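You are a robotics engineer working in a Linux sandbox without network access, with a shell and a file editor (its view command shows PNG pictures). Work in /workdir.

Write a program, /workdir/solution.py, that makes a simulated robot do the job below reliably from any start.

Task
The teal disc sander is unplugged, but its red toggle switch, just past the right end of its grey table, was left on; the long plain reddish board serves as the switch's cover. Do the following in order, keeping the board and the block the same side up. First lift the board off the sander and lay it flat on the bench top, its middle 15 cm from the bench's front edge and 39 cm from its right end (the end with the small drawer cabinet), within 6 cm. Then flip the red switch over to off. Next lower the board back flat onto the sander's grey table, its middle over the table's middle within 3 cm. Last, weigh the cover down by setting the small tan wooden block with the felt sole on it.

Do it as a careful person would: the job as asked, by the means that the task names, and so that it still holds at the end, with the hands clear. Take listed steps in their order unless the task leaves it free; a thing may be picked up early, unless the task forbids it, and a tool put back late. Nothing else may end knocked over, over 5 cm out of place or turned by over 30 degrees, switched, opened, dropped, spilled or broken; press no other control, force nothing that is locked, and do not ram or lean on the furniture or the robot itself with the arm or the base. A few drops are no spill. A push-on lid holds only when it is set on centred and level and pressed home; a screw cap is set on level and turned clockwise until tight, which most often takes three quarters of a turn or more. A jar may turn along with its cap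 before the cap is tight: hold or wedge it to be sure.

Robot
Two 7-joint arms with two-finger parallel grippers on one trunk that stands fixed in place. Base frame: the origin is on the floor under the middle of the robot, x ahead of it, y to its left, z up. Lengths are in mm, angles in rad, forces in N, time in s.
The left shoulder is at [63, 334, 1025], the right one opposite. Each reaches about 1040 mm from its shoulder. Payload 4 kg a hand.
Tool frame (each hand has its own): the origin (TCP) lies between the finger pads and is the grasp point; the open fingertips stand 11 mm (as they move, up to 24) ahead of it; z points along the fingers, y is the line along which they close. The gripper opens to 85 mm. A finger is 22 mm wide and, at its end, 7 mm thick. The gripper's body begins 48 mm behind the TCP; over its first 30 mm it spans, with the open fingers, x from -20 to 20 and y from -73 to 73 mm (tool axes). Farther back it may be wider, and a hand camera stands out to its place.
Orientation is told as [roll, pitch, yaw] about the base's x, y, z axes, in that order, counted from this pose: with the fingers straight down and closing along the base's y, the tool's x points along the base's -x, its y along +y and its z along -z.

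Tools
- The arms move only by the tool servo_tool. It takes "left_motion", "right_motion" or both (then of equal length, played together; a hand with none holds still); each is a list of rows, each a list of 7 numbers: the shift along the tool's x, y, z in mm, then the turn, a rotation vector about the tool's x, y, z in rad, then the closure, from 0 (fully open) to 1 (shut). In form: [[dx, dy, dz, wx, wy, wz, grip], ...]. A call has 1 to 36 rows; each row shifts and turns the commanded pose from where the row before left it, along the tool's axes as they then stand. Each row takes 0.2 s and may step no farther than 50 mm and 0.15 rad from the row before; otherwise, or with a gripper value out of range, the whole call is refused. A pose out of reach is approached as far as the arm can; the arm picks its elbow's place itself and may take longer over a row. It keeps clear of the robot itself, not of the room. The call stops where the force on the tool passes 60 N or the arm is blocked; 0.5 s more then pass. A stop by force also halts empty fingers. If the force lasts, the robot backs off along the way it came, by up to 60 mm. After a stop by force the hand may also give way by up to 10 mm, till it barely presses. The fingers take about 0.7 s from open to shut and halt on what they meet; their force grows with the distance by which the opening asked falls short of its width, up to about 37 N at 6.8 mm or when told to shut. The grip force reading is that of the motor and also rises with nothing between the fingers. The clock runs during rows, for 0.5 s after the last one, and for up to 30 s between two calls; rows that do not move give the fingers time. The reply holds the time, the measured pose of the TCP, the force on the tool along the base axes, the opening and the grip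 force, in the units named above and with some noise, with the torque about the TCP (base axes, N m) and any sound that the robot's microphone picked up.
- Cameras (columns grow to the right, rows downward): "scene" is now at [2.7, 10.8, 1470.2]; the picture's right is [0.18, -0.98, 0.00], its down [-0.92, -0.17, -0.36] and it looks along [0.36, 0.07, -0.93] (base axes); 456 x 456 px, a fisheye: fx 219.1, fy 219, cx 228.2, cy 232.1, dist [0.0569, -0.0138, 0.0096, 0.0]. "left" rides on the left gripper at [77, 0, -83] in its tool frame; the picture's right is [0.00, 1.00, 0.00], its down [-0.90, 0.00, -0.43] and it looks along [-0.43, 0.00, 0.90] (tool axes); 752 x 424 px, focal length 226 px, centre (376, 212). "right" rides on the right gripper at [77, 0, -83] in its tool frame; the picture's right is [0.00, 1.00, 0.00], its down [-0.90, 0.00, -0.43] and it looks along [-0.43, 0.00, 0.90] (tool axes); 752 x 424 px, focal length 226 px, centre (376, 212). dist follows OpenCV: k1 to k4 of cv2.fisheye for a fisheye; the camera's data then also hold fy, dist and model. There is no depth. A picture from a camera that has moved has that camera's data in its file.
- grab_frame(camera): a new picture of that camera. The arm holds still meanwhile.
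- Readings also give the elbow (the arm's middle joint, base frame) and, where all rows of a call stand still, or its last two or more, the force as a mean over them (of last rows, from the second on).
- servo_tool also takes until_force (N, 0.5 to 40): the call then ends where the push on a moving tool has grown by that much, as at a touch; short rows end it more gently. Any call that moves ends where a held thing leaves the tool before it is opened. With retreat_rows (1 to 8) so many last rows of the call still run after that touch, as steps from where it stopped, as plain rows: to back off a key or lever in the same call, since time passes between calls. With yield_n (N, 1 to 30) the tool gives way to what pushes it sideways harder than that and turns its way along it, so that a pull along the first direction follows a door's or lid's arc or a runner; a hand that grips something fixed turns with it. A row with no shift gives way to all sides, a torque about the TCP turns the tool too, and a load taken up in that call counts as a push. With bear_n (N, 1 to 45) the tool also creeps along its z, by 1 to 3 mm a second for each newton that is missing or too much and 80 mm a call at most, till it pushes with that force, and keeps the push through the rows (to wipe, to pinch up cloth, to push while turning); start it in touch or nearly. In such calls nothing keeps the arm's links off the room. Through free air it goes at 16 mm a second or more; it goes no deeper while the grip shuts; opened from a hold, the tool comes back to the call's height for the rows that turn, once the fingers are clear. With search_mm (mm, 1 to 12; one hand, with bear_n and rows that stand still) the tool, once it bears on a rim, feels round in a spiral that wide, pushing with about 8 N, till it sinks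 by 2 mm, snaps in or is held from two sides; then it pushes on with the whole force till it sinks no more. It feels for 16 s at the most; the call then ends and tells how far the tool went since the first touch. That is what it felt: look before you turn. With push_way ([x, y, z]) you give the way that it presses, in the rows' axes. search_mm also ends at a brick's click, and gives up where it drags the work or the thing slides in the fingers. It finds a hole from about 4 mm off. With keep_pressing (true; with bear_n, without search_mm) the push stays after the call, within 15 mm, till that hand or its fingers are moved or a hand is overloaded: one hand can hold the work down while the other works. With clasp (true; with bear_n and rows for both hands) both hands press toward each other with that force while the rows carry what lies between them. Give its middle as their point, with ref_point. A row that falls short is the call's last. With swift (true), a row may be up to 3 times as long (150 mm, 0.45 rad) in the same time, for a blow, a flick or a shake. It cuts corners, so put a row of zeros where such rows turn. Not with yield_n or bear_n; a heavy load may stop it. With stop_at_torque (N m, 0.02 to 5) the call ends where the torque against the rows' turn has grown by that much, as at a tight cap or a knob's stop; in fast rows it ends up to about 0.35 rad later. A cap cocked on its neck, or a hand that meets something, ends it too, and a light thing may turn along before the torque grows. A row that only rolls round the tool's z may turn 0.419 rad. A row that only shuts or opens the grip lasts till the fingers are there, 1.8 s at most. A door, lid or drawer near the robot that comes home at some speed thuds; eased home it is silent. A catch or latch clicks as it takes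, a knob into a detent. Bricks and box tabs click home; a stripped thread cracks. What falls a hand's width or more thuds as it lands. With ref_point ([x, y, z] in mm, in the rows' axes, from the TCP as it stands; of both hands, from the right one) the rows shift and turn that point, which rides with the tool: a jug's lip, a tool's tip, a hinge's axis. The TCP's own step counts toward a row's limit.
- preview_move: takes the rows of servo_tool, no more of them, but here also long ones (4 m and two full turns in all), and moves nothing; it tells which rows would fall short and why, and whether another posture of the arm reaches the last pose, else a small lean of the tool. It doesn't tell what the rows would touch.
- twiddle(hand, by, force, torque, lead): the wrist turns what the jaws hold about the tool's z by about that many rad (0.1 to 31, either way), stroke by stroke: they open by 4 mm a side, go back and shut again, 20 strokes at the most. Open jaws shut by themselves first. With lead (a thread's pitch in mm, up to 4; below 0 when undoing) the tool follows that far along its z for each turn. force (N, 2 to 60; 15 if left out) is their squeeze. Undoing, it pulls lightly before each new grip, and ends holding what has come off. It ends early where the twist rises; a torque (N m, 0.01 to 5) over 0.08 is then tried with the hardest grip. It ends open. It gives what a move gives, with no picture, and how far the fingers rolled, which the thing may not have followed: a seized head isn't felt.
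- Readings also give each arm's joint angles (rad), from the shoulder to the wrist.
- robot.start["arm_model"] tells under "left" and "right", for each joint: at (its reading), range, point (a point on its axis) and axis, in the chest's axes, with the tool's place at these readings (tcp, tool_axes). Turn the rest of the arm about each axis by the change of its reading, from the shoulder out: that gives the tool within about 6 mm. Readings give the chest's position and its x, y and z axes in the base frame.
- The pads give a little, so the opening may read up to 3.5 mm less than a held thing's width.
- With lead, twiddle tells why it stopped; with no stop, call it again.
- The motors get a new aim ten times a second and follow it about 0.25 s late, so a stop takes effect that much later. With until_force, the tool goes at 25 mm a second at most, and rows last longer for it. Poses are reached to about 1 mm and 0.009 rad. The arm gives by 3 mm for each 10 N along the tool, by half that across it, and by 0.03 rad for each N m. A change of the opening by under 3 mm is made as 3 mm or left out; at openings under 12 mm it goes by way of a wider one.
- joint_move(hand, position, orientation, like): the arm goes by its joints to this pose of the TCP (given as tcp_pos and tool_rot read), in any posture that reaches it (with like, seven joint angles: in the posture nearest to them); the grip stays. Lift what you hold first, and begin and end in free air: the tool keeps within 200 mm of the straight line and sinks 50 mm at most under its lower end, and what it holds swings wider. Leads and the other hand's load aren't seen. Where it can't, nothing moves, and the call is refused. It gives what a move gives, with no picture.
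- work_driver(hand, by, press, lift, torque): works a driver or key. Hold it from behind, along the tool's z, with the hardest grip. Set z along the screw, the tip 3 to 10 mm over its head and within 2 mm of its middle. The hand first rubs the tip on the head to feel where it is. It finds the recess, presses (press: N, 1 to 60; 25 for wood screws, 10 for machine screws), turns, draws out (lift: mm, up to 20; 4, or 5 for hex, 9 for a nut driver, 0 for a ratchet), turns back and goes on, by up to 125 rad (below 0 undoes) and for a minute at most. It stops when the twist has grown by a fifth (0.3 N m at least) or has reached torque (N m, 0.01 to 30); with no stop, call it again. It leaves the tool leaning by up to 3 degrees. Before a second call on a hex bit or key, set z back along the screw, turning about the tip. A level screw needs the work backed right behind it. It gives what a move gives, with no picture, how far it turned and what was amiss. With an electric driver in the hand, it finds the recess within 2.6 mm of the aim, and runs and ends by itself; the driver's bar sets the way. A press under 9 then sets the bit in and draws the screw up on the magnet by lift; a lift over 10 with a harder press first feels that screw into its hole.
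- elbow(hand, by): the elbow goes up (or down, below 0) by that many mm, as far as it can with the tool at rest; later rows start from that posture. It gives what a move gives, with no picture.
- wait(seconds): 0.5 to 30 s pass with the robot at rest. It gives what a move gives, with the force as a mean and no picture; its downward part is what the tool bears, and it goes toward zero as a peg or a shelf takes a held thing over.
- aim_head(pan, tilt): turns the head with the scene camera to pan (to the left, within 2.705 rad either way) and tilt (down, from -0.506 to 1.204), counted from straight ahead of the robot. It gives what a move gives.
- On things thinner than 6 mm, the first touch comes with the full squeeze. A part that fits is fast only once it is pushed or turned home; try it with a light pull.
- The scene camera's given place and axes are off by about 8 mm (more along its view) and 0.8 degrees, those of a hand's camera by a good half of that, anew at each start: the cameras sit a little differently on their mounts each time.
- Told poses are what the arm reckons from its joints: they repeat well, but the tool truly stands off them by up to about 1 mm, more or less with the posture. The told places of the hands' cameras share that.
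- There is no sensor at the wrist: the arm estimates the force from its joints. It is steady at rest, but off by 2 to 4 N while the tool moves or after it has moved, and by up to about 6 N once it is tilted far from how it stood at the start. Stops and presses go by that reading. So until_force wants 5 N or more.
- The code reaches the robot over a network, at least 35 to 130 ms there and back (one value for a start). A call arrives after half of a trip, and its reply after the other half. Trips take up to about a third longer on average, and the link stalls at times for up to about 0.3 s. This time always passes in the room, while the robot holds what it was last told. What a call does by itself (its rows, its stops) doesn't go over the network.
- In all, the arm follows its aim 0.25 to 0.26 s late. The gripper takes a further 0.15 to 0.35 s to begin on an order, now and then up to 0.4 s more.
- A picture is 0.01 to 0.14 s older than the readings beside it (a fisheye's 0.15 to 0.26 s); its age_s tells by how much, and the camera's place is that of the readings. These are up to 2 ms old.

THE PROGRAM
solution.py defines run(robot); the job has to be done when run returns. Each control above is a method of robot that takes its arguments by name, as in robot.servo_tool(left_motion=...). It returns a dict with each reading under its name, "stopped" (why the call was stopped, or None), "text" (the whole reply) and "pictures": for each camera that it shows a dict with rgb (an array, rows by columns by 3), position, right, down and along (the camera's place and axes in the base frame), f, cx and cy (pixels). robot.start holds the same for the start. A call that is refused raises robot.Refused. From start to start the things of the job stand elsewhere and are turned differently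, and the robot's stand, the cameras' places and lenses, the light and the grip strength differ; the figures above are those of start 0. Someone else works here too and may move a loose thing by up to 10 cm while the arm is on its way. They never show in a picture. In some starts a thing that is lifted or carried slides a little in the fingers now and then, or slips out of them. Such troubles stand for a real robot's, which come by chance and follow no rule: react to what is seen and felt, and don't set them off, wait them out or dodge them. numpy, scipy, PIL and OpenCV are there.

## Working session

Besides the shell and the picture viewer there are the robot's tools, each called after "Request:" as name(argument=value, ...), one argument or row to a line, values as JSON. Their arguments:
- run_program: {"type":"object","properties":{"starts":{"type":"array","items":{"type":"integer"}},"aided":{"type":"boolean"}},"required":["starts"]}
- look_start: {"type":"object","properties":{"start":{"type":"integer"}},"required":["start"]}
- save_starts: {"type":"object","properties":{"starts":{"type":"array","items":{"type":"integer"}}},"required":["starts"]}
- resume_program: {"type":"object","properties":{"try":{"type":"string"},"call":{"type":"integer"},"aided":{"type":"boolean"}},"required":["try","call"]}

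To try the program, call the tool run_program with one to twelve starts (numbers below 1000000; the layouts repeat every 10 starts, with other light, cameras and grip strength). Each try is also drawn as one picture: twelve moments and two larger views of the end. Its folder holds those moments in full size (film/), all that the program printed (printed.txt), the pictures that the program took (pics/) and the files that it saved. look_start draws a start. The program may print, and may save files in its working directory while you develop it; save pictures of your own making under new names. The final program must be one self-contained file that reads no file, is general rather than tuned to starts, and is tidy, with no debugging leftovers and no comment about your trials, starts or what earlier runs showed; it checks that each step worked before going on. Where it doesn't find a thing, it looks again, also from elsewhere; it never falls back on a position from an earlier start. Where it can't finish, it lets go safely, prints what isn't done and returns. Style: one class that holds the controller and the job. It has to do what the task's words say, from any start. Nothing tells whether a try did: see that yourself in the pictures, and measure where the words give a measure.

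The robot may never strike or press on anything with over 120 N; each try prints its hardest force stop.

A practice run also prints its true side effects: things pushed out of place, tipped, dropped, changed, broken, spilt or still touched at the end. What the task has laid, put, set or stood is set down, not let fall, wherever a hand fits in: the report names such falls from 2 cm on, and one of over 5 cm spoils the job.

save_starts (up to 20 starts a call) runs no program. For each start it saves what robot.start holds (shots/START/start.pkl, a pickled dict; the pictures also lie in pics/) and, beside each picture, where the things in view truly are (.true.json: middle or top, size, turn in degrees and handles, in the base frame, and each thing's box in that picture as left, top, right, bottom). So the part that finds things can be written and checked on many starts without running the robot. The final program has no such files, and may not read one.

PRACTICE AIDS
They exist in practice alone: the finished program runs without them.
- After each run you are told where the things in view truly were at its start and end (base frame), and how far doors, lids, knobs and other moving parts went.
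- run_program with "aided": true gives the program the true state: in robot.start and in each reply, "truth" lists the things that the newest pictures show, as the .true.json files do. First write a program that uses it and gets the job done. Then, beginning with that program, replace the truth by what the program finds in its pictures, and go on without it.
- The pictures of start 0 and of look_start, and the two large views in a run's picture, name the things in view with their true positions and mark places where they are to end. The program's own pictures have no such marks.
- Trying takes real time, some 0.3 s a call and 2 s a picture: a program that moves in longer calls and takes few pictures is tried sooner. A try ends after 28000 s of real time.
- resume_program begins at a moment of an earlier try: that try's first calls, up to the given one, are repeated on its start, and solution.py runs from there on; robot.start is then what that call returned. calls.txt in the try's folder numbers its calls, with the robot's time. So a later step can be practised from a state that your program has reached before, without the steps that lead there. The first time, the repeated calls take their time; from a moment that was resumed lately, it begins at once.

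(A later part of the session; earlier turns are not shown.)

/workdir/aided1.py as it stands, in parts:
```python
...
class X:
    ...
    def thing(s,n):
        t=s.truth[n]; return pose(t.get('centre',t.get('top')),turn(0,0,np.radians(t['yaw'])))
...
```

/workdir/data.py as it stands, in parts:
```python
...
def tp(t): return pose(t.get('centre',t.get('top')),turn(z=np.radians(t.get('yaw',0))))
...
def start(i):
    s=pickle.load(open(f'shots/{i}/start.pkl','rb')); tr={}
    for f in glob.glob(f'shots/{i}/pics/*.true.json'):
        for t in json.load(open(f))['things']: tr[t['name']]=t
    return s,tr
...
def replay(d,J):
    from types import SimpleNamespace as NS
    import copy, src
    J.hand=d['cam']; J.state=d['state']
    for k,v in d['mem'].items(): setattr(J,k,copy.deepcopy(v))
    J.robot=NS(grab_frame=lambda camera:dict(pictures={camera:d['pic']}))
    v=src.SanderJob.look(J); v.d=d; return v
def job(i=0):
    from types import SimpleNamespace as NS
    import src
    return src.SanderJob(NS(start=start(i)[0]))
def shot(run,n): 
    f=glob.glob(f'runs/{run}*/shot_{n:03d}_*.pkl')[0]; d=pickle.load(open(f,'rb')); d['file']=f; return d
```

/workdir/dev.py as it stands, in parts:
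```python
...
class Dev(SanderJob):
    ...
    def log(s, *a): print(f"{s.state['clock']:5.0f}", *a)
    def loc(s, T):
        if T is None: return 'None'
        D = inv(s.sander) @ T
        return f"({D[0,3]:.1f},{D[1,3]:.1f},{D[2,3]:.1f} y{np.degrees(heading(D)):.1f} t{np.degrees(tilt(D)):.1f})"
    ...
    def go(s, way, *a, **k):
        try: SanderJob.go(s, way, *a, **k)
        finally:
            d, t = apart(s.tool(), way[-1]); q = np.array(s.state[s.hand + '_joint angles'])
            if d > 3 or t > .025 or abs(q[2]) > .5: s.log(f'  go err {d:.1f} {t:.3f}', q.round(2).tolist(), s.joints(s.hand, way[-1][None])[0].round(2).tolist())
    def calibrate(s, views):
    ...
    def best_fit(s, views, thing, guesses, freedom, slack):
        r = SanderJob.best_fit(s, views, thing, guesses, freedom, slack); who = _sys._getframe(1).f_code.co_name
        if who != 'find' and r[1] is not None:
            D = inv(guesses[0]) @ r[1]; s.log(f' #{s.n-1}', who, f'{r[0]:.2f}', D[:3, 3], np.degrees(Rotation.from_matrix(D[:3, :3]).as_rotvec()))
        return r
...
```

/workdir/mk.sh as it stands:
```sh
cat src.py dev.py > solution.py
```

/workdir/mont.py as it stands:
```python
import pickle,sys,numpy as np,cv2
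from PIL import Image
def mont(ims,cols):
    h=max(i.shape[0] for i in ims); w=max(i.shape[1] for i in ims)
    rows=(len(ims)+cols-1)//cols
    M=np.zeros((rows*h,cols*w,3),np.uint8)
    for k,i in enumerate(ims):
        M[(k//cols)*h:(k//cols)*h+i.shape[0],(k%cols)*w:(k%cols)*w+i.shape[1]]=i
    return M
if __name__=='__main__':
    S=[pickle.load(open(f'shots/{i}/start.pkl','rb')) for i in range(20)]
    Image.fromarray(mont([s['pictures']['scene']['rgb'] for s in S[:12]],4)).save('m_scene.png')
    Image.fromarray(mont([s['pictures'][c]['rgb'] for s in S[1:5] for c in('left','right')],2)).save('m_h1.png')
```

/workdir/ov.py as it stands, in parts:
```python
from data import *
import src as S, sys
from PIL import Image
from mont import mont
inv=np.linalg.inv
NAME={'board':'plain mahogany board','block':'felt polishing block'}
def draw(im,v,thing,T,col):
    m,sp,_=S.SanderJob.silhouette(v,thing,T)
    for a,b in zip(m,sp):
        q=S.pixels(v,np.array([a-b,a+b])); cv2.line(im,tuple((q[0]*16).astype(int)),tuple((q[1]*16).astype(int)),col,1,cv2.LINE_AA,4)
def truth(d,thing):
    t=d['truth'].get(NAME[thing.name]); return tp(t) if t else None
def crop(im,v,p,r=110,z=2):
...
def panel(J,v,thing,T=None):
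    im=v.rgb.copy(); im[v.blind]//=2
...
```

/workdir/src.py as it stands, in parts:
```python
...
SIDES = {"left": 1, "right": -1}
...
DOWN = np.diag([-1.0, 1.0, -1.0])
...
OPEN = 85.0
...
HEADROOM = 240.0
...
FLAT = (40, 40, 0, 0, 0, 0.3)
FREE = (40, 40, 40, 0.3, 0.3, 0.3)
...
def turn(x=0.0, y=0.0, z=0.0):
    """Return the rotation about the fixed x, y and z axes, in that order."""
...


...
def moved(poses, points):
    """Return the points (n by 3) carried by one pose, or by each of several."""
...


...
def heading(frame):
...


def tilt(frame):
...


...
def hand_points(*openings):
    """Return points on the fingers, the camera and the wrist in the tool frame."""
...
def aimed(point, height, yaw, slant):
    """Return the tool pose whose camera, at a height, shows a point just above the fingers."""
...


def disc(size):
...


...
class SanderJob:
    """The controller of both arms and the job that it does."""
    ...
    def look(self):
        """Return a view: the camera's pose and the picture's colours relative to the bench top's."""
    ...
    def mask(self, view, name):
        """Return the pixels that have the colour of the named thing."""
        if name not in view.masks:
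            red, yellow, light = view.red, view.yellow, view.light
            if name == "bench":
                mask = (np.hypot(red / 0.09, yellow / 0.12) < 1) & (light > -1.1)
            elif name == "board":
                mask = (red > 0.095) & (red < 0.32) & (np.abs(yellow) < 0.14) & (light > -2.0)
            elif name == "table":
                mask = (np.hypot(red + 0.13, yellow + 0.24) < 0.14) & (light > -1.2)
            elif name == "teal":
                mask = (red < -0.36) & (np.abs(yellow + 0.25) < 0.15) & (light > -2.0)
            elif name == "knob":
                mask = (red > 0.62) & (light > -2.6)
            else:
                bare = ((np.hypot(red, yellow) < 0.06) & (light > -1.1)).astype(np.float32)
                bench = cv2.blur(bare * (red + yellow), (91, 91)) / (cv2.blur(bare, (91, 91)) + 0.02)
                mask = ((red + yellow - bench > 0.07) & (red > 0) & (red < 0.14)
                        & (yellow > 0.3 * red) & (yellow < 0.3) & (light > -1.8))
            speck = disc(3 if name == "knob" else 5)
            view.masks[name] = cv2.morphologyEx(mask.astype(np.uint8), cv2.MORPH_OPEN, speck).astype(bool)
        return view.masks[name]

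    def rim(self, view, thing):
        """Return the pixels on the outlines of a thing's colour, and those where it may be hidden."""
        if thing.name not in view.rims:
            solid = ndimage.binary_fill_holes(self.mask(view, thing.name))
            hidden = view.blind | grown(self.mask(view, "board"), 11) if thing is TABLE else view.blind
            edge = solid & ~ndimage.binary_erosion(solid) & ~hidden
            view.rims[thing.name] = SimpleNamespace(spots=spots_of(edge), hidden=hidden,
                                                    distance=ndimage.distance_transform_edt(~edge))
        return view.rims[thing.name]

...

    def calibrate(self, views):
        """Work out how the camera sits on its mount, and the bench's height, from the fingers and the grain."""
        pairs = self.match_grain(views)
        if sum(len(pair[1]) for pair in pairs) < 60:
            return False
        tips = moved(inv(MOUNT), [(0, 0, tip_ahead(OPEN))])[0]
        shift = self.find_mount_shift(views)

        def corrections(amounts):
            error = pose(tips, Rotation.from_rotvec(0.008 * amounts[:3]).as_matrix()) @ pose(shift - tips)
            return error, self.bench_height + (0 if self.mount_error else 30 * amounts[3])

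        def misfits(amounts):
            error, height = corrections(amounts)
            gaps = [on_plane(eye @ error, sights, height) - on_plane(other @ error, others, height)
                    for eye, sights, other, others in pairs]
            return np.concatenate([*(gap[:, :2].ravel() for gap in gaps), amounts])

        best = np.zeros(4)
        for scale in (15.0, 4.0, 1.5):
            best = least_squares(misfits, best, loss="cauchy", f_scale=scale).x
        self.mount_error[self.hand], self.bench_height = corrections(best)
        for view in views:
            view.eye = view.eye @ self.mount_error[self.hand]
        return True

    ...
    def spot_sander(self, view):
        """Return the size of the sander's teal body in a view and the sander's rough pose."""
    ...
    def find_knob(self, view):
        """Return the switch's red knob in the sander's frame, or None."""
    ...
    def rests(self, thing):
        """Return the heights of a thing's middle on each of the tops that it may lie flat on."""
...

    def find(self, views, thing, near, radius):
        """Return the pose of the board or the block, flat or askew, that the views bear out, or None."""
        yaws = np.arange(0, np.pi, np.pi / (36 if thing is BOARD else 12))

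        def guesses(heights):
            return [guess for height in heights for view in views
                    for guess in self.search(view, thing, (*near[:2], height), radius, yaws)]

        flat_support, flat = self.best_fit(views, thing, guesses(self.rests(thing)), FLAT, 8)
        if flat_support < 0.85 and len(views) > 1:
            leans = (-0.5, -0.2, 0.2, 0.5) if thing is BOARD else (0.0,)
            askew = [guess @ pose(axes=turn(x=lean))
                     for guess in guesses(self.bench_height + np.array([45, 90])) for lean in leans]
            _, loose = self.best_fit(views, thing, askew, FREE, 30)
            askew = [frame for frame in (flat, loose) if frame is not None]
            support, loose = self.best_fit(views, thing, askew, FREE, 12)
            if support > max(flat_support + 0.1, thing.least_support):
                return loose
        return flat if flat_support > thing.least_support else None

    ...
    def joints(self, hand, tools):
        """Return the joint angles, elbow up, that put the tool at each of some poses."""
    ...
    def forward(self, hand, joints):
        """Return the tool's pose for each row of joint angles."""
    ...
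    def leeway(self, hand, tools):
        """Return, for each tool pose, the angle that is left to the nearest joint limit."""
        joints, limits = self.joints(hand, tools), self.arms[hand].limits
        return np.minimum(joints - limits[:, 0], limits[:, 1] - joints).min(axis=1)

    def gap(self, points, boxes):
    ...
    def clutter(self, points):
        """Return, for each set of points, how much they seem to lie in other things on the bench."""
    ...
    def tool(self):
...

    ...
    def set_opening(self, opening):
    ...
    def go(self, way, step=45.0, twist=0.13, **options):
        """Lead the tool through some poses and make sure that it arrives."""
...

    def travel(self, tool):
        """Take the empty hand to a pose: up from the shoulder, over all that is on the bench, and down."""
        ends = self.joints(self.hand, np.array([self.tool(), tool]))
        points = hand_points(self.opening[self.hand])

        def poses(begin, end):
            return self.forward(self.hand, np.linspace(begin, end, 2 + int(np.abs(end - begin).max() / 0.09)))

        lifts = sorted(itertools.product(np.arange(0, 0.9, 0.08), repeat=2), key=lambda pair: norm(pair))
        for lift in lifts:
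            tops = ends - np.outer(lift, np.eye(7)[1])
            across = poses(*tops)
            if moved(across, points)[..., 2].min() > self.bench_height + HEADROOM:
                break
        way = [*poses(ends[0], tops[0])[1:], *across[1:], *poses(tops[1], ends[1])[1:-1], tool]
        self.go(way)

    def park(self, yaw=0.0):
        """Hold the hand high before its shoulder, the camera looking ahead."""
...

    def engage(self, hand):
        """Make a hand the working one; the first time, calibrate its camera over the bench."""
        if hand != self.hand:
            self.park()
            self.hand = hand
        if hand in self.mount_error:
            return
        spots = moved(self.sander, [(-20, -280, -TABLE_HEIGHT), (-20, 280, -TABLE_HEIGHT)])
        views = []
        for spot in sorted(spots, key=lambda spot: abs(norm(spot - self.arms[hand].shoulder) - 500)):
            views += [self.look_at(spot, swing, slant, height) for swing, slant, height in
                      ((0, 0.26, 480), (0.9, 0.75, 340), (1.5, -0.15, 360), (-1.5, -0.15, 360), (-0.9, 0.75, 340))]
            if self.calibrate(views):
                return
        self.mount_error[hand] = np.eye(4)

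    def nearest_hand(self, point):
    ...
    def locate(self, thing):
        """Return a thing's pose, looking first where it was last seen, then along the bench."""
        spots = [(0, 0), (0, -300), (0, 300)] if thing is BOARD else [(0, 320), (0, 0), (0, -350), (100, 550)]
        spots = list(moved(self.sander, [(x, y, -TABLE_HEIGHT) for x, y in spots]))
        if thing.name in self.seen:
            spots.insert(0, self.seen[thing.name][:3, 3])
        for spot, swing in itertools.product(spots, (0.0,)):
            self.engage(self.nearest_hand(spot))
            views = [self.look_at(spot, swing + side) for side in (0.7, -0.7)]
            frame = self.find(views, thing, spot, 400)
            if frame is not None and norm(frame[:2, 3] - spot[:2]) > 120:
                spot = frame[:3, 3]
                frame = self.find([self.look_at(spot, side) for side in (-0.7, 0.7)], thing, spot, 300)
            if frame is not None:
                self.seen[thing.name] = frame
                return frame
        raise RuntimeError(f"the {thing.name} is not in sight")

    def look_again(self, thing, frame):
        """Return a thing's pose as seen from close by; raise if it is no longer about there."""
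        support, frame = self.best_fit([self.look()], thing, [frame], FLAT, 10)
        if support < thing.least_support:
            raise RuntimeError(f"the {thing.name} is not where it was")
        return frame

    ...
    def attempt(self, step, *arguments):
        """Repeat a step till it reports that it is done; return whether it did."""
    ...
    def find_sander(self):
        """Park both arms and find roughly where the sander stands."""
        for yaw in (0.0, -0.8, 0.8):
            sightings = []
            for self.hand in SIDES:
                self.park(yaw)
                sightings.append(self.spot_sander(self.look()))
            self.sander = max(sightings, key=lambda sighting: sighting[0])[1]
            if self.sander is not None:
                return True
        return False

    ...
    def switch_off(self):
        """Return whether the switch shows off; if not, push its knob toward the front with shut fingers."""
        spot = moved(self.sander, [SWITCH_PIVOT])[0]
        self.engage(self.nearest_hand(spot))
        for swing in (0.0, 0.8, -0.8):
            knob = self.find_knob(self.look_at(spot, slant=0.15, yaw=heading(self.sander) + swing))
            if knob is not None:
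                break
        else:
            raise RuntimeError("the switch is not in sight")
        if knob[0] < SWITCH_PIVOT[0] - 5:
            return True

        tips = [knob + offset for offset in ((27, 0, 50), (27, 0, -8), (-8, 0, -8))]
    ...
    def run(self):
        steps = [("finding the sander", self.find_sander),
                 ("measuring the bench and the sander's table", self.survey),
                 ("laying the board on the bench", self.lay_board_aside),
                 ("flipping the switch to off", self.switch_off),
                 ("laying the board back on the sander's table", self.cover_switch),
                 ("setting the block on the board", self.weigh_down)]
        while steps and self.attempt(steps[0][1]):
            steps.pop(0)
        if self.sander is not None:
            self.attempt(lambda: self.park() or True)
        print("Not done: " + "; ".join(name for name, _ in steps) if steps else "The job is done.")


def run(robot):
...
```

View /workdir/v.png

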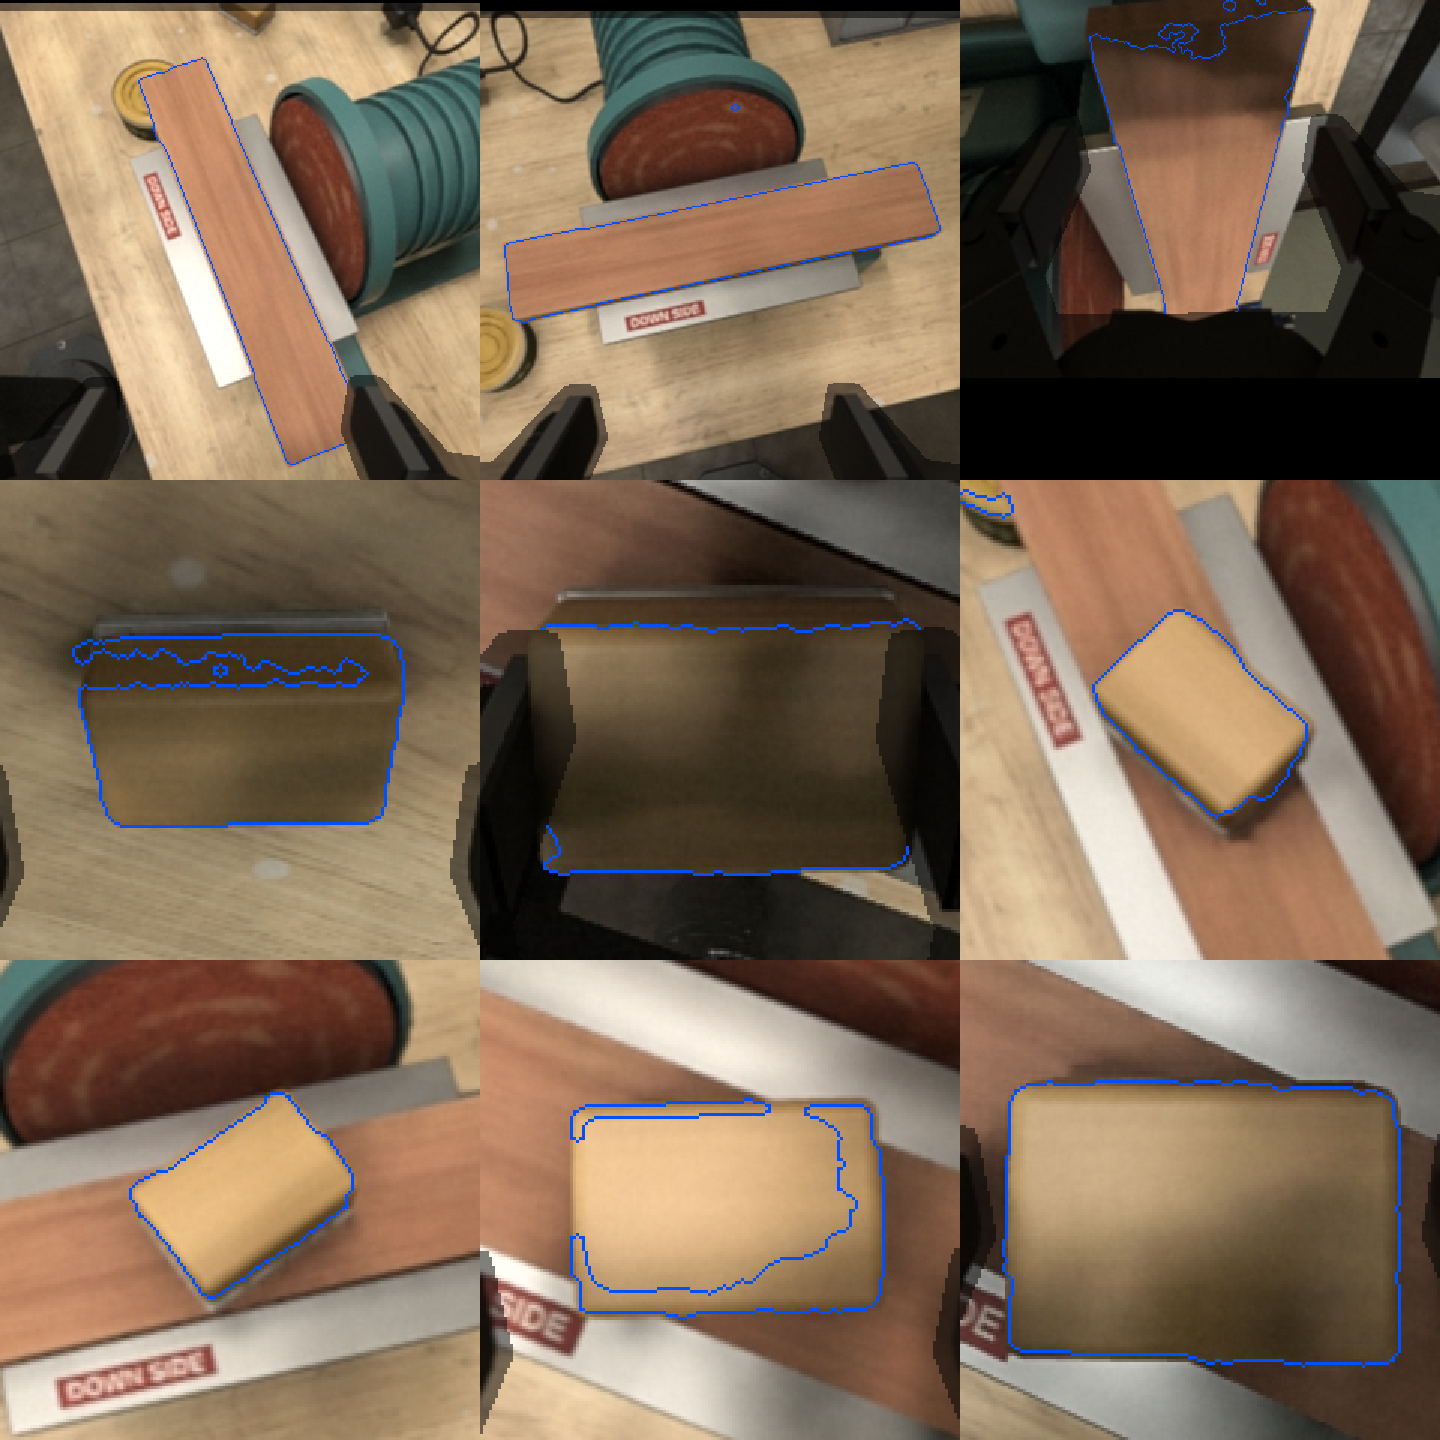

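```bash
cd /workdir && ls runs/006_start3 | head -30; cat runs/006_start3/calls.txt | cut -c1-120 | head -12; python3 - <<'E'
from data import *
import src as S
J=job(3)
for n in (0,1):
    d=shot('006_start3',n); v=replay(d,J); print(d['cam'],J.spot_sander(v))
E
python3 - <<'E'
import sys; sys.path.insert(0,'/workdir')
from ov import *
Image.fromarray(mont([shot('006_start3',n)['pic']['rgb'] for n in (0,1)],2)).save('/workdir/v.png')
E
```

```text
calls.txt
film
film.png
pics
printed.txt
shot_000_find_sander-attempt.pkl
shot_001_find_sander-attempt.pkl
shot_002_look_at-engage.pkl
shot_003_look_at-engage.pkl
shot_004_look_at-engage.pkl
shot_005_look_at-engage.pkl
shot_006_look_at-engage.pkl
shot_007_look_at-engage.pkl
shot_008_look_at-engage.pkl
shot_009_look_at-engage.pkl
solution.py
1 7.3 s joint_move
2 7.3 s grab_frame
3 12.9 s joint_move
4 13.0 s grab_frame
5 14.2 s servo_tool
6 17.4 s servo_tool
7 17.5 s grab_frame
8 19.1 s servo_tool
9 19.1 s grab_frame
10 20.3 s servo_tool
11 20.4 s grab_frame
12 21.6 s servo_tool
left (7716, array([[ 7.03134611e-01, -7.11056762e-01,  0.00000000e+00,
         4.94178154e+02],
       [ 7.11056762e-01,  7.03134611e-01,  0.00000000e+00,
         3.63010464e+02],
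       [ 0.00000000e+00,  0.00000000e+00,  1.00000000e+00,
         1.01000000e+03],
       [ 0.00000000e+00,  0.00000000e+00,  0.00000000e+00,
         1.00000000e+00]]))
right (1526, array([[ 7.09505558e-01, -7.04699839e-01,  0.00000000e+00,
         4.19102197e+02],
       [ 7.04699839e-01,  7.09505558e-01,  0.00000000e+00,
         3.53831466e+01],
       [ 0.00000000e+00,  0.00000000e+00,  1.00000000e+00,
         1.01000000e+03],
       [ 0.00000000e+00,  0.00000000e+00,  0.00000000e+00,
         1.00000000e+00]]))
```

View /workdir/v.png

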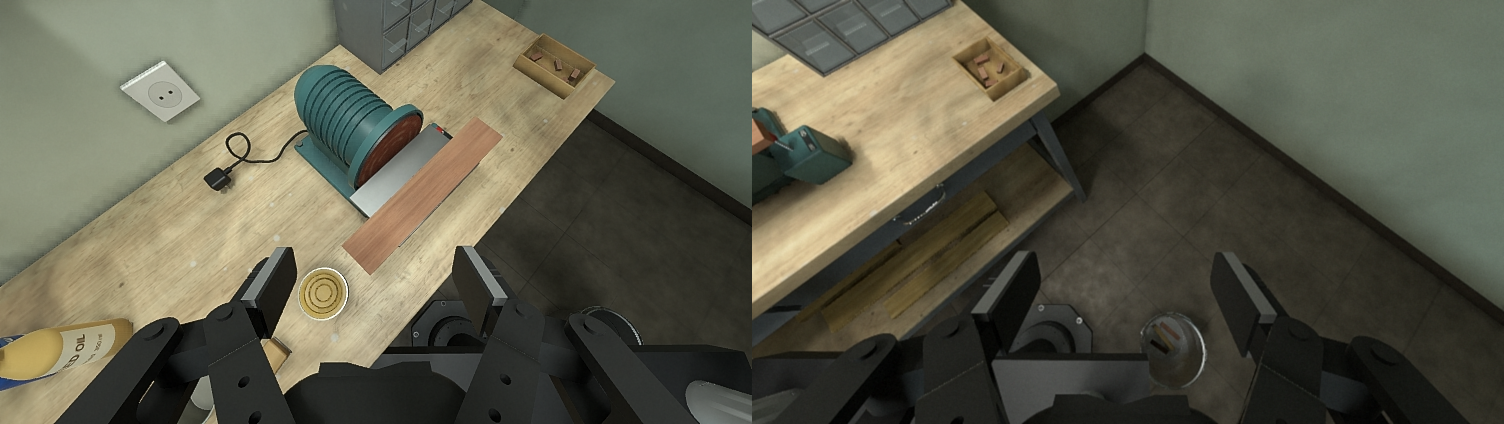

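```bash
cd /workdir && cat > ed.py <<'E'
import sys
class Ed:
    def __init__(s,f='src.py'): s.f=f; s.t=open(f).read()
    def r(s,a,b,n=1):
        assert s.t.count(a)>=1,('missing',a); assert n==0 or s.t.count(a)==n,('count',s.t.count(a),a); s.t=s.t.replace(a,b)
    def between(s,a,b,new):
        i=s.t.index(a); j=s.t.index(b,i+1); s.t=s.t[:i]+new+s.t[j:]
    def save(s): open(s.f,'w').write(s.t)
E
python3 - <<'E'
from ed import Ed
e=Ed()
e.r("(np.abs(yellow) < 0.14) & (light > -2.0)","(np.abs(yellow) < 0.14) & (light > -2.8)")
e.r("(yellow < 0.3) & (light > -1.8))","(yellow < 0.3) & (light > -2.6))")
e.r("""            solid = ndimage.binary_fill_holes(self.mask(view, thing.name))
""","""            solid = cv2.morphologyEx(self.mask(view, thing.name).astype(np.uint8), cv2.MORPH_CLOSE, disc(7))
            solid = ndimage.binary_fill_holes(solid)
""")
e.r("""        joints, limits = self.joints(hand, tools), self.arms[hand].limits
        return np.minimum(joints - limits[:, 0], limits[:, 1] - joints).min(axis=1)
""","""        joints, arm = self.joints(hand, tools), self.arms[hand]
        wrist = tools[:, :2, 3] - arm.links[2] * tools[:, :2, 2] - arm.shoulder[:2]
        overhead = (norm(wrist, axis=1) - 80) / 300
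        return np.c_[joints - arm.limits[:, 0], arm.limits[:, 1] - joints, overhead].min(axis=1)
""")
e.between("    def travel(self, tool):","    def engage(",'''    def swing(self, tool):
        """Move the arm by its joints to a pose, elbow up; return whether the robot accepted that."""
        angles = Rotation.from_matrix(tool[:3, :3] @ DOWN).as_euler("xyz")
        try:
            self.state = self.robot.joint_move(hand=self.hand, position=tool[:3, 3].tolist(),
                                               orientation=angles.tolist(),
                                               like=self.joints(self.hand, tool[None])[0].tolist())
        except self.robot.Refused:
            return False
        if self.state["stopped"]:
            raise RuntimeError(f"the {self.hand} arm was stopped: {self.state['stopped']}")
        return True

    def travel(self, tool):
        """Take the empty hand to a pose: up from the shoulder, over all that is on the bench, and down."""
        ends = self.joints(self.hand, np.array([self.tool(), tool]))
        points = hand_points(self.opening[self.hand])

        def poses(begin, end):
            return self.forward(self.hand, np.linspace(begin, end, 2 + int(np.abs(end - begin).max() / 0.09)))

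        for lifts in sorted(itertools.product(np.arange(0, 0.9, 0.08), repeat=2), key=norm):
            tops = ends - np.outer(lifts, np.eye(7)[1])
            across = poses(*tops)
            if moved(across, points)[..., 2].min() > self.bench_height + HEADROOM:
                break
        if lifts[0]:
            self.go(poses(ends[0], tops[0])[1:])
        if not self.swing(across[-1]):
            self.go(across[1:])
        if lifts[1]:
            self.go(poses(tops[1], ends[1])[1:], 35)

    def parking(self, yaw=0.0):
        """Return the hand's pose high before its shoulder, the camera looking ahead."""
        shoulder = self.arms[self.hand].shoulder
        ahead = shoulder + turn(z=yaw + 0.08 * SIDES[self.hand]) @ (575, 0, self.bench_height - shoulder[2])
        return aimed(ahead, self.bench_height + 470, yaw, 0.56)

    def look_at(self, point, side=0.0, slant=0.45, height=380.0, yaw=None):
        """Return a view of a point from as near to the wanted side, slant and height as the arm can."""
        if yaw is None:
            yaw = np.arctan2(*(point - self.arms[self.hand].shoulder)[1::-1])
        changes = sorted(itertools.product(np.linspace(-1.5, 1.5, 13), np.linspace(-0.6, 0.6, 9)),
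                         key=lambda change: np.hypot(change[0], 2 * change[1]))
        tools = np.array([aimed(point, self.bench_height + height, yaw + side + aside, slant + flatter)
                          for aside, flatter in changes if -0.3 < slant + flatter < 0.95])
        lowest = moved(tools, hand_points(OPEN))[..., 2].min(axis=1)
        tools[:, 2, 3] += np.clip(self.bench_height + HEADROOM + 10 - lowest, 0, None)
        usable = self.leeway(self.hand, tools) > 0.2
        if not usable.any():
            raise RuntimeError(f"the {self.hand} camera can't be aimed there")
        self.travel(tools[usable.argmax()])
        self.set_opening(OPEN)
        view = self.look()
        self.recent_views = self.recent_views[-5:] + [view]
        return view

''')
e.r("""            self.park()
            self.hand = hand
""","""            self.travel(self.parking())
            self.hand = hand
""")
e.r("""abs(norm(spot - self.arms[hand].shoulder) - 500)):
            views += [self.look_at(spot, swing, slant, height) for swing, slant, height in
                      ((0, 0.26, 480), (0.9, 0.75, 340), (1.5, -0.15, 360), (-1.5, -0.15, 360), (-0.9, 0.75, 340))]
""","""abs(norm(spot - self.arms[hand].shoulder) - 560)):
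            views += [self.look_at(spot, *way) for way in ((1.2, 0.2, 360), (0, 0.26, 500), (-1.2, 0.2, 360))]
""")
e.r("""                self.park(yaw)
                sightings.append(self.spot_sander(self.look()))
            self.sander = max(sightings, key=lambda sighting: sighting[0])[1]
""","""                if self.swing(self.parking(yaw)):
                    sightings.append(self.spot_sander(self.look()))
            self.sander = max(sightings, key=lambda sighting: sighting[0], default=(0, None))[1]
""")
e.r("self.attempt(lambda: self.park() or True)","self.attempt(lambda: self.travel(self.parking()) or True)")
e.r("""        for swing in (0.0, 0.8, -0.8):
            knob = self.find_knob(self.look_at(spot, slant=0.15, yaw=heading(self.sander) + swing))""","""        for side in (0.0, 0.8, -0.8):
            knob = self.find_knob(self.look_at(spot, side, slant=0.15, yaw=heading(self.sander)))""")
e.r("""        for spot, swing in itertools.product(spots, (0.0,)):
            self.engage(self.nearest_hand(spot))
            views = [self.look_at(spot, swing + side) for side in (0.7, -0.7)]
            frame = self.find(views, thing, spot, 400)""","""        for spot in spots:
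            self.engage(self.nearest_hand(spot))
            frame = self.find([self.look_at(spot, side) for side in (0.7, -0.7)], thing, spot, 400)""")
e.r("""        if support < thing.least_support:
            raise RuntimeError(f"the {thing.name} is not where it was")""","""        if support < 0.45:
            raise RuntimeError(f"the {thing.name} is not where it was")""")
e.r("""            if support > max(flat_support + 0.1, thing.least_support):
                return loose
""","""            if support > max(flat_support + 0.1, thing.least_support) and not self.lies_flat(thing, loose):
                return loose
""")
e.r('''    def find(self, views''','''    def lies_flat(self, thing, frame):
        """Tell whether a pose differs from a flat rest by no more than a fit may err."""
        rise = np.abs(frame[2, :2] * thing.half[:2])
        return np.abs(self.rests(thing) - frame[2, 3]).min() < 5 and rise.max() < 9 and tilt(frame) < 0.5

    def find(self, views''')
e.save()
e=Ed('dev.py')
e.r("""        if who != 'find' and r[1] is not None:""","""        if who == 'find' and r[1] is not None and r[0] < .85 or who == 'find' and freedom is FREE: s.log('   fit', 'flat' if freedom is FLAT else 'free', f'{r[0]:.2f}', s.loc(r[1]))
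        if who != 'find' and r[1] is not None:""")
e.r("abs(q[2]) > .5","abs(q[2]) > 1.0")
e.r("""    def calibrate(""","""    def swing(s, tool):
        r = SanderJob.swing(s, tool)
        if not r: s.log('  swing refused')
        return r
    def calibrate(""")
e.save()
E
sh mk.sh; python3 -c "import solution"
```

```text
(no output)
```

Request:
run_program(
  starts=[3,7,1],
  aided=true,
)

```text
start 3: the program ran to its end; ended at 288 s after 133 calls; force stops 0; side effects: none; picture: runs/007_start3/film.png
truly, at the start (base frame, mm): plain mahogany board middle [471.0, 331.0, 1016.0], turned 45.0 degrees; side bench top top [536.0, 508.0, 880.0], turned -45.0 degrees; sander table top [488.0, 346.0, 1010.0], turned 45.0 degrees; felt polishing block middle [193.0, 605.0, 894.0], turned -36.0 degrees; sanding disc middle [534.0, 392.0, 1015.0], turned to 0.0 degrees (shut 0.0, open 360.0); wax tin middle [308.0, 512.0, 895.0], turned -45.0 degrees
truly, at the end (base frame, mm): plain mahogany board middle [485.0, 348.0, 1016.0], turned 45.0 degrees; side bench top top [536.0, 508.0, 880.0], turned -45.0 degrees; sander switch middle [587.0, 273.0, 966.0], turned to -24.0 degrees (shut -24.0, open 24.0); sander table top [488.0, 346.0, 1010.0], turned 45.0 degrees; felt polishing block middle [487.0, 350.0, 1036.0], turned 45.0 degrees; sanding disc middle [534.0, 392.0, 1015.0], turned to 0.0 degrees (shut 0.0, open 360.0); wax tin middle [308.0, 512.0, 895.0], turned -45.0 degrees
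truly, parts that move: sanding disc turns from 0 (shut) to 360 (open) degrees: 0 at the start, 0 to 0 on the way, 0 at the end; sander switch turns from -24 (shut) to 24 (open) degrees: 24 at the start, -24 to 24 on the way, -24 at the end; right side bench drawer slides from 0 (shut) to 385 (open) mm: 0 at the start, 0 to 0 on the way, 0 at the end; top left small parts cabinet drawer slides from 0 (shut) to 125 (open) mm: 0 at the start, 0 to 0 on the way, 0 at the end; middle left small parts cabinet drawer slides from 0 (shut) to 125 (open) mm: 0 at the start, 0 to 0 on the way, 0 at the end; top second small parts cabinet drawer slides from 0 (shut) to 125 (open) mm: 0 at the start, 0 to 0 on the way, 0 at the end; middle second small parts cabinet drawer slides from 0 (shut) to 125 (open) mm: 0 at the start, 0 to 0 on the way, 0 at the end; bottom left small parts cabinet drawer slides from 0 (shut) to 125 (open) mm: 0 at the start, 0 to 0 on the way, 0 at the end
 0.41, 0.26] 880.3
   37  #5 find_table 0.85 [2.7 4.7 0. ] [0.  0.  0.1]
   37 survey True [ 486.8  350.5 1010.3] 45.1 corner (-166.4,-653.9,-130.0 y-0.1 t0.0)
   53 #7 find board (-24.1,-3.1,6.0 y-0.1 t0.0) 0.89 0.3s
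   53 plan left c1.73 grip [  0.  108.   14.7] cam [-0.0, -1.0, 0.0] stops 5 (-15.6,-264.3,-124.0 y89.9 t0.0) 2.9s
   61  #8 look_again 1.00 [-0.5 -0.7  0. ] [ 0.   0.  -0.1]
   64  #9 look_again 0.97 [0.1 1.  0. ] [0.  0.  0.1]
   68  #10 grip_as_seen 1.00 [ 0.4  2.8 -1.5] [-0.2  0.  -0. ]
   73  #11 grip_as_seen 1.00 [ 0.3  0.7 -5.7] [ 2.6 -0.  -0. ]
   74  #12 grip_as_seen 1.00 [0.1 1.4 0.8] [-0.6 -0.   0. ]
   76  #13 grip_as_seen 1.00 [ 0.2  0.1 -0.1] [-0.1 -0.   0. ]
   80   servo stopped in row 8 (left hand): the force on the too [] F [1.3, -1.1, -0.1] w 59.8 (-123.5,-265.0,-108.2 
   98 #15 find board (-15.3,-265.4,-124.0 y89.9 t0.0) 1.00 0.3s
  109 #16 knob [  42.8 -126.4  -38. ]
  125   servo  ['heard: click'] F [5.3, 0.9, 1.2] w 0.0 (33.0,-131.1,-21.4 y-9
  137 #17 knob [  13.3 -126.   -38. ]
  150 #19 find board (-15.3,-265.3,-124.0 y89.9 t0.0) 1.00 0.3s
  150 plan left c3.10 grip [  0.  118.   14.7] cam [-0.0, -1.0, 0.0] stops 5 (-2.0,-0.0,6.0 y-0.0 t0.0) 1.3s
  163  #20 look_again 1.00 [0.5 0.7 0. ] [0.  0.  0.1]
  166  #21 look_again 1.00 [-0.1  0.2  0. ] [ 0.   0.  -0.1]
  171  #22 grip_as_seen 1.00 [0.2 0.3 0.1] [0.4 0.  0. ]
  174  #23 grip_as_seen 1.00 [ 0.7 -0.1 -1.2] [0.5 0.  0. ]
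  177  #24 grip_as_seen 1.00 [ 0.3  1.3 -1.1] [ 0.4 -0.  -0. ]
  180   servo stopped in row 8 (left hand): the force on the too [] F [1.1, 0.5, -0.4] w 59.8 (-1.7,117.5,20.6 y-90.
  205 #26 find board (-0.9,-1.0,6.0 y-0.1 t0.0) 0.88 0.4s
  235 #28 find block (-26.0,388.9,-116.0 y99.2 t0.0) 0.96 0.5s
  235 plan left c1.04 grip [ 0.   0.  15.9] cam [-1.0, 0.0, 0.0] stops 4 (-0.9,-1.0,26.0 y179.9 t0.0) 1.2s
  246  #29 look_again 1.00 [-0.6 -0.1  0. ] [ 0.   0.  -0.4]
  248  #30 look_again 0.93 [0.3 0.2 0. ] [ 0.   0.  -0.1]
  254  #31 grip_as_seen 0.96 [ 1.7  0.1 -1.8] [ 0.   1.9 -0. ]
  258  #32 grip_as_seen 0.82 [ 0.5 -0.1 -0.1] [-0.   2.4  0. ]
  259  #33 grip_as_seen 0.74 [-0.2 -0.1 -0.1] [0.  0.6 0. ]
  262   servo stopped in row 8 (left hand): the force on the too [] F [0.5, -0.5, -0.9] w 44.8 (-0.3,-0.9,42.6 y0.1 t
  283    fit flat 0.83 (1.2,-0.1,26.0 y-0.5 t0.0)
  283    fit free 0.64 (10.4,431.8,-96.2 y-28.3 t11.8)
  283    fit free 0.84 (1.8,-1.6,22.9 y-0.9 t7.2)
  283 #35 find block (1.2,-0.1,26.0 y-0.5 t0.0) 0.83 1.0s
The job is done.

start 7: the program ran to its end; ended at 364 s after 156 calls; force stops 0; side effects: none; picture: runs/007_start7/film.png
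truly, at the start (base frame, mm): plain mahogany board middle [668.0, -50.0, 1016.0], turned 0.0 degrees; side bench top top [788.0, 30.0, 880.0], turned -90.0 degrees; sander switch middle [682.0, -172.0, 966.0], turned to 24.0 degrees (shut -24.0, open 24.0); sander table top [640.0, -50.0, 1010.0], turned 0.0 degrees; felt polishing block middle [518.0, 386.0, 894.0], turned -58.0 degrees; wax tin middle [591.0, 260.0, 895.0], turned -90.0 degrees; sanding disc middle [704.0, -50.0, 1015.0], turned to 0.0 degrees (shut 0.0, open 360.0)
truly, at the end (base frame, mm): plain mahogany board middle [633.0, -49.0, 1016.0], turned 0.0 degrees; sander table top [640.0, -50.0, 1010.0], turned 0.0 degrees; felt polishing block middle [633.0, -51.0, 1036.0], turned 0.0 degrees; wax tin middle [591.0, 260.0, 895.0], turned -90.0 degrees
truly, parts that move: sander switch turns from -24 (shut) to 24 (open) degrees: 24 at the start, -24 to 24 on the way, -24 at the end; sanding disc turns from 0 (shut) to 360 (open) degrees: 0 at the start, 0 to 0 on the way, 0 at the end; top second small parts cabinet drawer slides from 0 (shut) to 125 (open) mm: 0 at the start, 0 to 0 on the way, 0 at the end; top left small parts cabinet drawer slides from 0 (shut) to 125 (open) mm: 0 at the start, 0 to 0 on the way, 0 at the end; top third small parts cabinet drawer slides from 0 (shut) to 125 (open) mm: 0 at the start, 0 to 0 on the way, 0 at the end; right side bench drawer slides from 0 (shut) to 385 (open) mm: 0 at the start, 0 to 0 on the way, 0 at the end; middle left small parts cabinet drawer slides from 0 (shut) to 125 (open) mm: 0 at the start, 0 to 0 on the way, 0 at the end; bottom left small parts cabinet drawer slides from 0 (shut) to 125 (open) mm: 0 at the start, 0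 to 0 on the way, 0 at the end
#9 look_again 0.94 [0.1 0.2 0. ] [0. 0. 0.]
   68  #10 grip_as_seen 0.98 [1.5 1.8 0.4] [ 0.8 -0.   0. ]
   70  #11 grip_as_seen 0.90 [ 0.6  2.  -1. ] [0.3 0.  0. ]
   72  #12 grip_as_seen 0.92 [ 0.9  2.1 -2.7] [ 0.3 -0.  -0. ]
   74  #13 grip_as_seen 0.90 [ 0.8  2.2 -3.2] [-0.2 -0.  -0. ]
   77   servo stopped in row 9 (right hand): the force on the to [] F [-1.3, 0.2, 1.7] w 60.0 (24.7,-369.3,-107.7 y-
  102 #15 find board (-29.1,-275.6,-124.0 y30.4 t0.0) 0.98 0.3s
  106 #16 knob [  50.4 -127.   -38. ]
  120   servo  ['heard: click'] F [5.2, 0.3, -0.5] w 0.0 (40.1,-131.5,-21.9 y-9
  131 #17 knob [  21.1 -126.4  -38. ]
  150 #19 find board (-29.3,-275.7,-124.0 y30.4 t0.0) 0.99 0.3s
  150 plan right c3.30 grip [   0.  -118.    14.7] cam [-0.0, -1.0, 0.0] stops 4 (-2.0,0.0,6.0 y0.0 t0.0) 0.8s
  156  #20 look_again 1.00 [-0.   2.2  0. ] [ 0.   0.  -0.1]
  159  #21 look_again 0.98 [1.  1.1 0. ] [ 0.   0.  -0.3]
  164  #22 grip_as_seen 1.00 [ 0.7  1.8 -1.5] [ 0.7 -0.   0. ]
  167  #23 grip_as_seen 0.99 [ 1.   3.  -8.6] [-2.8  0.  -0. ]
  168  #24 grip_as_seen 1.00 [0.1 0.  0.7] [-0. -0. -0.]
  172   servo stopped in row 9 (right hand): the force on the to [] F [-0.6, -0.1, -0.4] w 60.0 (-2.2,-121.7,20.9 y-90
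  187   swing refused
  194 #26 find board (-2.1,-4.2,6.0 y0.0 t0.0) 0.89 0.4s
  219 calib left True [1.  2.7 4. ] [-0.04, -0.53, 0.35] 880.7
  242 #31 find block (-115.7,433.0,-116.0 y121.5 t0.0) 0.97 0.6s
  258 #33 find block (-115.2,431.6,-116.0 y120.8 t0.0) 0.98 0.3s
  258 plan left c1.11 grip [ 4.1  0.  15.3] cam [-0.97, 0.0, 0.26] stops 5 (-2.1,-4.2,26.0 y-180.0 t0.0) 1.1s
  276  #34 look_again 1.00 [-0.3  1.   0. ] [0. 0. 1.]
  278  #35 look_again 0.88 [ 0.5 -0.2  0. ] [ 0.   0.  -0.3]
  284  #36 grip_as_seen 0.77 [ 1.7 -0.7 -2.2] [-0.   3.4  0. ]
  287  #37 grip_as_seen 0.78 [ 0.3 -0.2 -4.1] [-0.   0.2  0. ]
  290  #38 grip_as_seen 0.85 [0.4 1.3 1.2] [-0.   1.4 -0. ]
  294   servo stopped in row 10 (left hand): the force on the to [] F [-2.6, 1.2, -0.4] w 44.9 (-3.0,-5.5,46.1 y0.2 t
  316    fit flat 0.64 (-2.5,-5.0,26.0 y-1.4 t0.0)
  316    fit free 0.59 (-5.1,-7.8,15.1 y109.6 t56.0)
  316    fit free 0.78 (0.5,-5.0,23.0 y-1.0 t5.8)
  316 #40 find block None  1.0s
  343    fit flat 0.72 (8.3,-17.7,14.0 y-0.6 t0.0)
  343    fit free 0.73 (32.4,-72.6,-29.8 y5.5 t15.4)
  343    fit free 0.88 (14.9,-38.3,3.1 y8.0 t24.6)
  343 #42 find block (14.9,-38.3,3.1 y8.0 t24.6) 0.88 1.0s
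  357 #44 find block (-0.8,-4.8,26.0 y0.1 t0.0) 0.86 0.3s
The job is done.

start 1: the program ran to its end; ended at 381 s after 157 calls; force stops 0; side effects: none; picture: runs/007_start1/film.png
truly, at the start (base frame, mm): plain mahogany board middle [326.0, -544.0, 1016.0], turned -45.0 degrees; side bench top top [473.0, -571.0, 880.0], turned -135.0 degrees; sander table top [311.0, -523.0, 1010.0], turned -45.0 degrees; felt polishing block middle [656.0, -279.0, 894.0], turned 134.0 degrees; sanding disc middle [357.0, -569.0, 1015.0], turned to 0.0 degrees (shut 0.0, open 360.0); wax tin middle [489.0, -331.0, 895.0], turned -135.0 degrees; oil pot middle [680.0, -182.0, 910.0], turned -45.0 degrees
truly, at the end (base frame, mm): plain mahogany board middle [308.0, -518.0, 1016.0], turned -44.0 degrees; side bench top top [473.0, -571.0, 880.0], turned -135.0 degrees; felt polishing block middle [308.0, -515.0, 1036.0], turned 114.0 degrees; sanding disc middle [357.0, -569.0, 1015.0], turned to 0.0 degrees (shut 0.0, open 360.0); wax tin middle [489.0, -331.0, 895.0], turned -135.0 degrees
truly, parts that move: sanding disc turns from 0 (shut) to 360 (open) degrees: 0 at the start, 0 to 0 on the way, 0 at the end; right side bench drawer slides from 0 (shut) to 385 (open) mm: 0 at the start, 0 to 0 on the way, 0 at the end; middle left small parts cabinet drawer slides from 0 (shut) to 125 (open) mm: 0 at the start, 0 to 0 on the way, 0 at the end; bottom left small parts cabinet drawer slides from 0 (shut) to 125 (open) mm: 0 at the start, 0 to 0 on the way, 0 at the end; sander switch turns from -24 (shut) to 24 (open) degrees: 24 at the start, -24 to 24 on the way, -24 at the end; top left small parts cabinet drawer slides from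 0 (shut) to 125 (open) mm: 0 at the start, 0 to 0 on the way, 0 at the end; middle second small parts cabinet drawer slides from 0 (shut) to 125 (open) mm: 0 at the start, 0 to 0 on the way, 0 at the end; bottom second small parts cabinet drawer slides from 0 (shut) to 125 (open) mm: 0 at the start, 0 to 0 on the way, 0 at the end
24.0 y45.5 t0.0) 0.99 0.3s
  174 plan right c2.86 grip [   0.  -118.    14.7] cam [-0.0, -1.0, 0.0] stops 4 (-2.0,-0.0,6.0 y-0.0 t0.0) 0.8s
  185  #20 look_again 0.98 [-0.4  3.5  0. ] [ 0.  0. -0.]
  188  #21 look_again 1.00 [-0.2  0.7  0. ] [0.  0.  0.1]
  193  #22 grip_as_seen 1.00 [-0.2 -1.5 -2.5] [ 0.2  0.  -0. ]
  195  #23 grip_as_seen 1.00 [ 0.8 -0.8  0.3] [ 1.4 -0.  -0. ]
  198   servo stopped in row 8 (right hand): the force on the to [] F [-1.0, 0.1, -0.3] w 60.0 (-1.0,-117.6,20.9 y-89
  228 #25 find board (-0.3,-3.8,6.0 y-179.9 t0.0) 1.00 0.3s
  254    fit flat 0.82 (79.3,412.2,-116.0 y177.8 t0.0)
  254    fit free 0.88 (78.6,411.2,-113.4 y-179.7 t8.0)
  254    fit free 0.88 (78.8,411.3,-113.9 y-179.7 t7.7)
  254 #27 find block (79.3,412.2,-116.0 y177.8 t0.0) 0.82 1.0s
  268 #29 find block (79.5,412.2,-116.0 y176.9 t0.0) 0.98 0.3s
  268 plan right c0.86 grip [ 4.1  0.  15.3] cam [-0.97, 0.0, 0.26] stops 5 (-0.3,-3.8,26.0 y-179.9 t0.0) 0.9s
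  283  #30 look_again 0.76 [1.2 1.4 0. ] [0.  0.  1.8]
  286   servo stopped in row 7 (right hand): the force on the to [] F [1.5, -0.1, -0.1] w 71.3 (75.0,411.5,-95.8 y-1.
  286   go err 5.0 0.010 [0.21, 0.68, 0.03, 1.35, 0.24, 0.97, -1.12] [0.2, 0.69, 0.0, 1.35, 0.27, 0.98, -1.14]
Trying again: the right arm was stopped: stopped in row 7 (right hand): the force on the tool changed by as much as was asked; the commanded pose now lies on the row's line, as far along as the tool got
  312 #32 find block (79.3,412.7,-116.0 y175.9 t0.0) 0.98 0.6s
  312 plan right c1.23 grip [ 4.1 -0.  15.3] cam [0.97, -0.0, -0.26] stops 5 (-0.3,-3.8,26.0 y157.6 t0.0) 1.1s
  329  #33 look_again 0.86 [-2.2  2.1  0. ] [0.  0.  3.1]
  331   go err 4.3 0.016 [0.17, 0.68, -0.03, 1.35, 0.27, 0.97, 2.01] [0.2, 0.69, 0.0, 1.34, 0.26, 0.98, 2.01]
  331  #34 look_again 0.71 [-0.   0.2  0. ] [0.  0.  0.1]
  334   go err 4.3 0.013 [0.21, 0.7, -0.0, 1.31, 0.28, 1.03, 1.96] [0.21, 0.69, 0.0, 1.31, 0.27, 1.03, 1.96]
  336  #35 grip_as_seen 1.00 [ 2.8  0.7 -6.1] [ 0.  -4.9 -0. ]
  339  #36 grip_as_seen 0.99 [ 2.  -0.   0.7] [-0.  -0.8 -0. ]
  341  #37 grip_as_seen 0.99 [ 1.6 -0.2  1.5] [-0.   0.6 -0. ]
  345   servo stopped in row 7 (right hand): the force on the to [] F [-0.3, -1.9, -1.1] w 44.7 (-2.7,-1.4,49.2 y157.5
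  371    fit flat 0.81 (-4.2,-0.9,26.0 y157.9 t0.0)
  371    fit free 0.58 (10.7,0.4,14.2 y60.9 t37.5)
  371    fit free 0.86 (-3.5,-0.9,24.3 y158.0 t3.1)
  371 #39 find block (-4.2,-0.9,26.0 y157.9 t0.0) 0.81 1.0s
The job is done.
```

```bash
cd /workdir && cat > t4.py <<'E'
from ov import *
np.set_printoptions(precision=2,suppress=True,linewidth=200)
J=job(0); ims=[]
for run,n in(('007_start7',5),('007_start3',5),('007_start7',16)):
    d=shot(run,n); v=replay(d,J); T=tp(start(int(run[9:]))[1]['sander table'])
    ims.append(crop(panel(J,v,S.TABLE,T),v,T[:3,3],120,2))
for run,n in(('007_start7',39),('007_start7',40),('007_start1',39)):
    d=shot(run,n); v=replay(d,J); T=truth(d,S.BLOCK)
    ims.append(crop(panel(J,v,S.BLOCK,T),v,T[:3,3],48,5))
for run,n in(('007_start1',28),('007_start1',29),('007_start1',31)):
    d=shot(run,n); v=replay(d,J); T=truth(d,S.BLOCK); J.recent_views=[v]; J.clutter(np.zeros((1,1,3)))
    im=v.rgb.copy(); im[J.mask(v,'block')]=(0,200,0); o=~J.mask(v,'bench')&~J.mask(v,'block'); im[o]=im[o]//2+np.uint8([0,0,127])
    ims.append(crop(im,v,T[:3,3],120,2))
Image.fromarray(mont(ims,3)).save('v.png')
E
python3 t4.py
```

```text
(no output)
```

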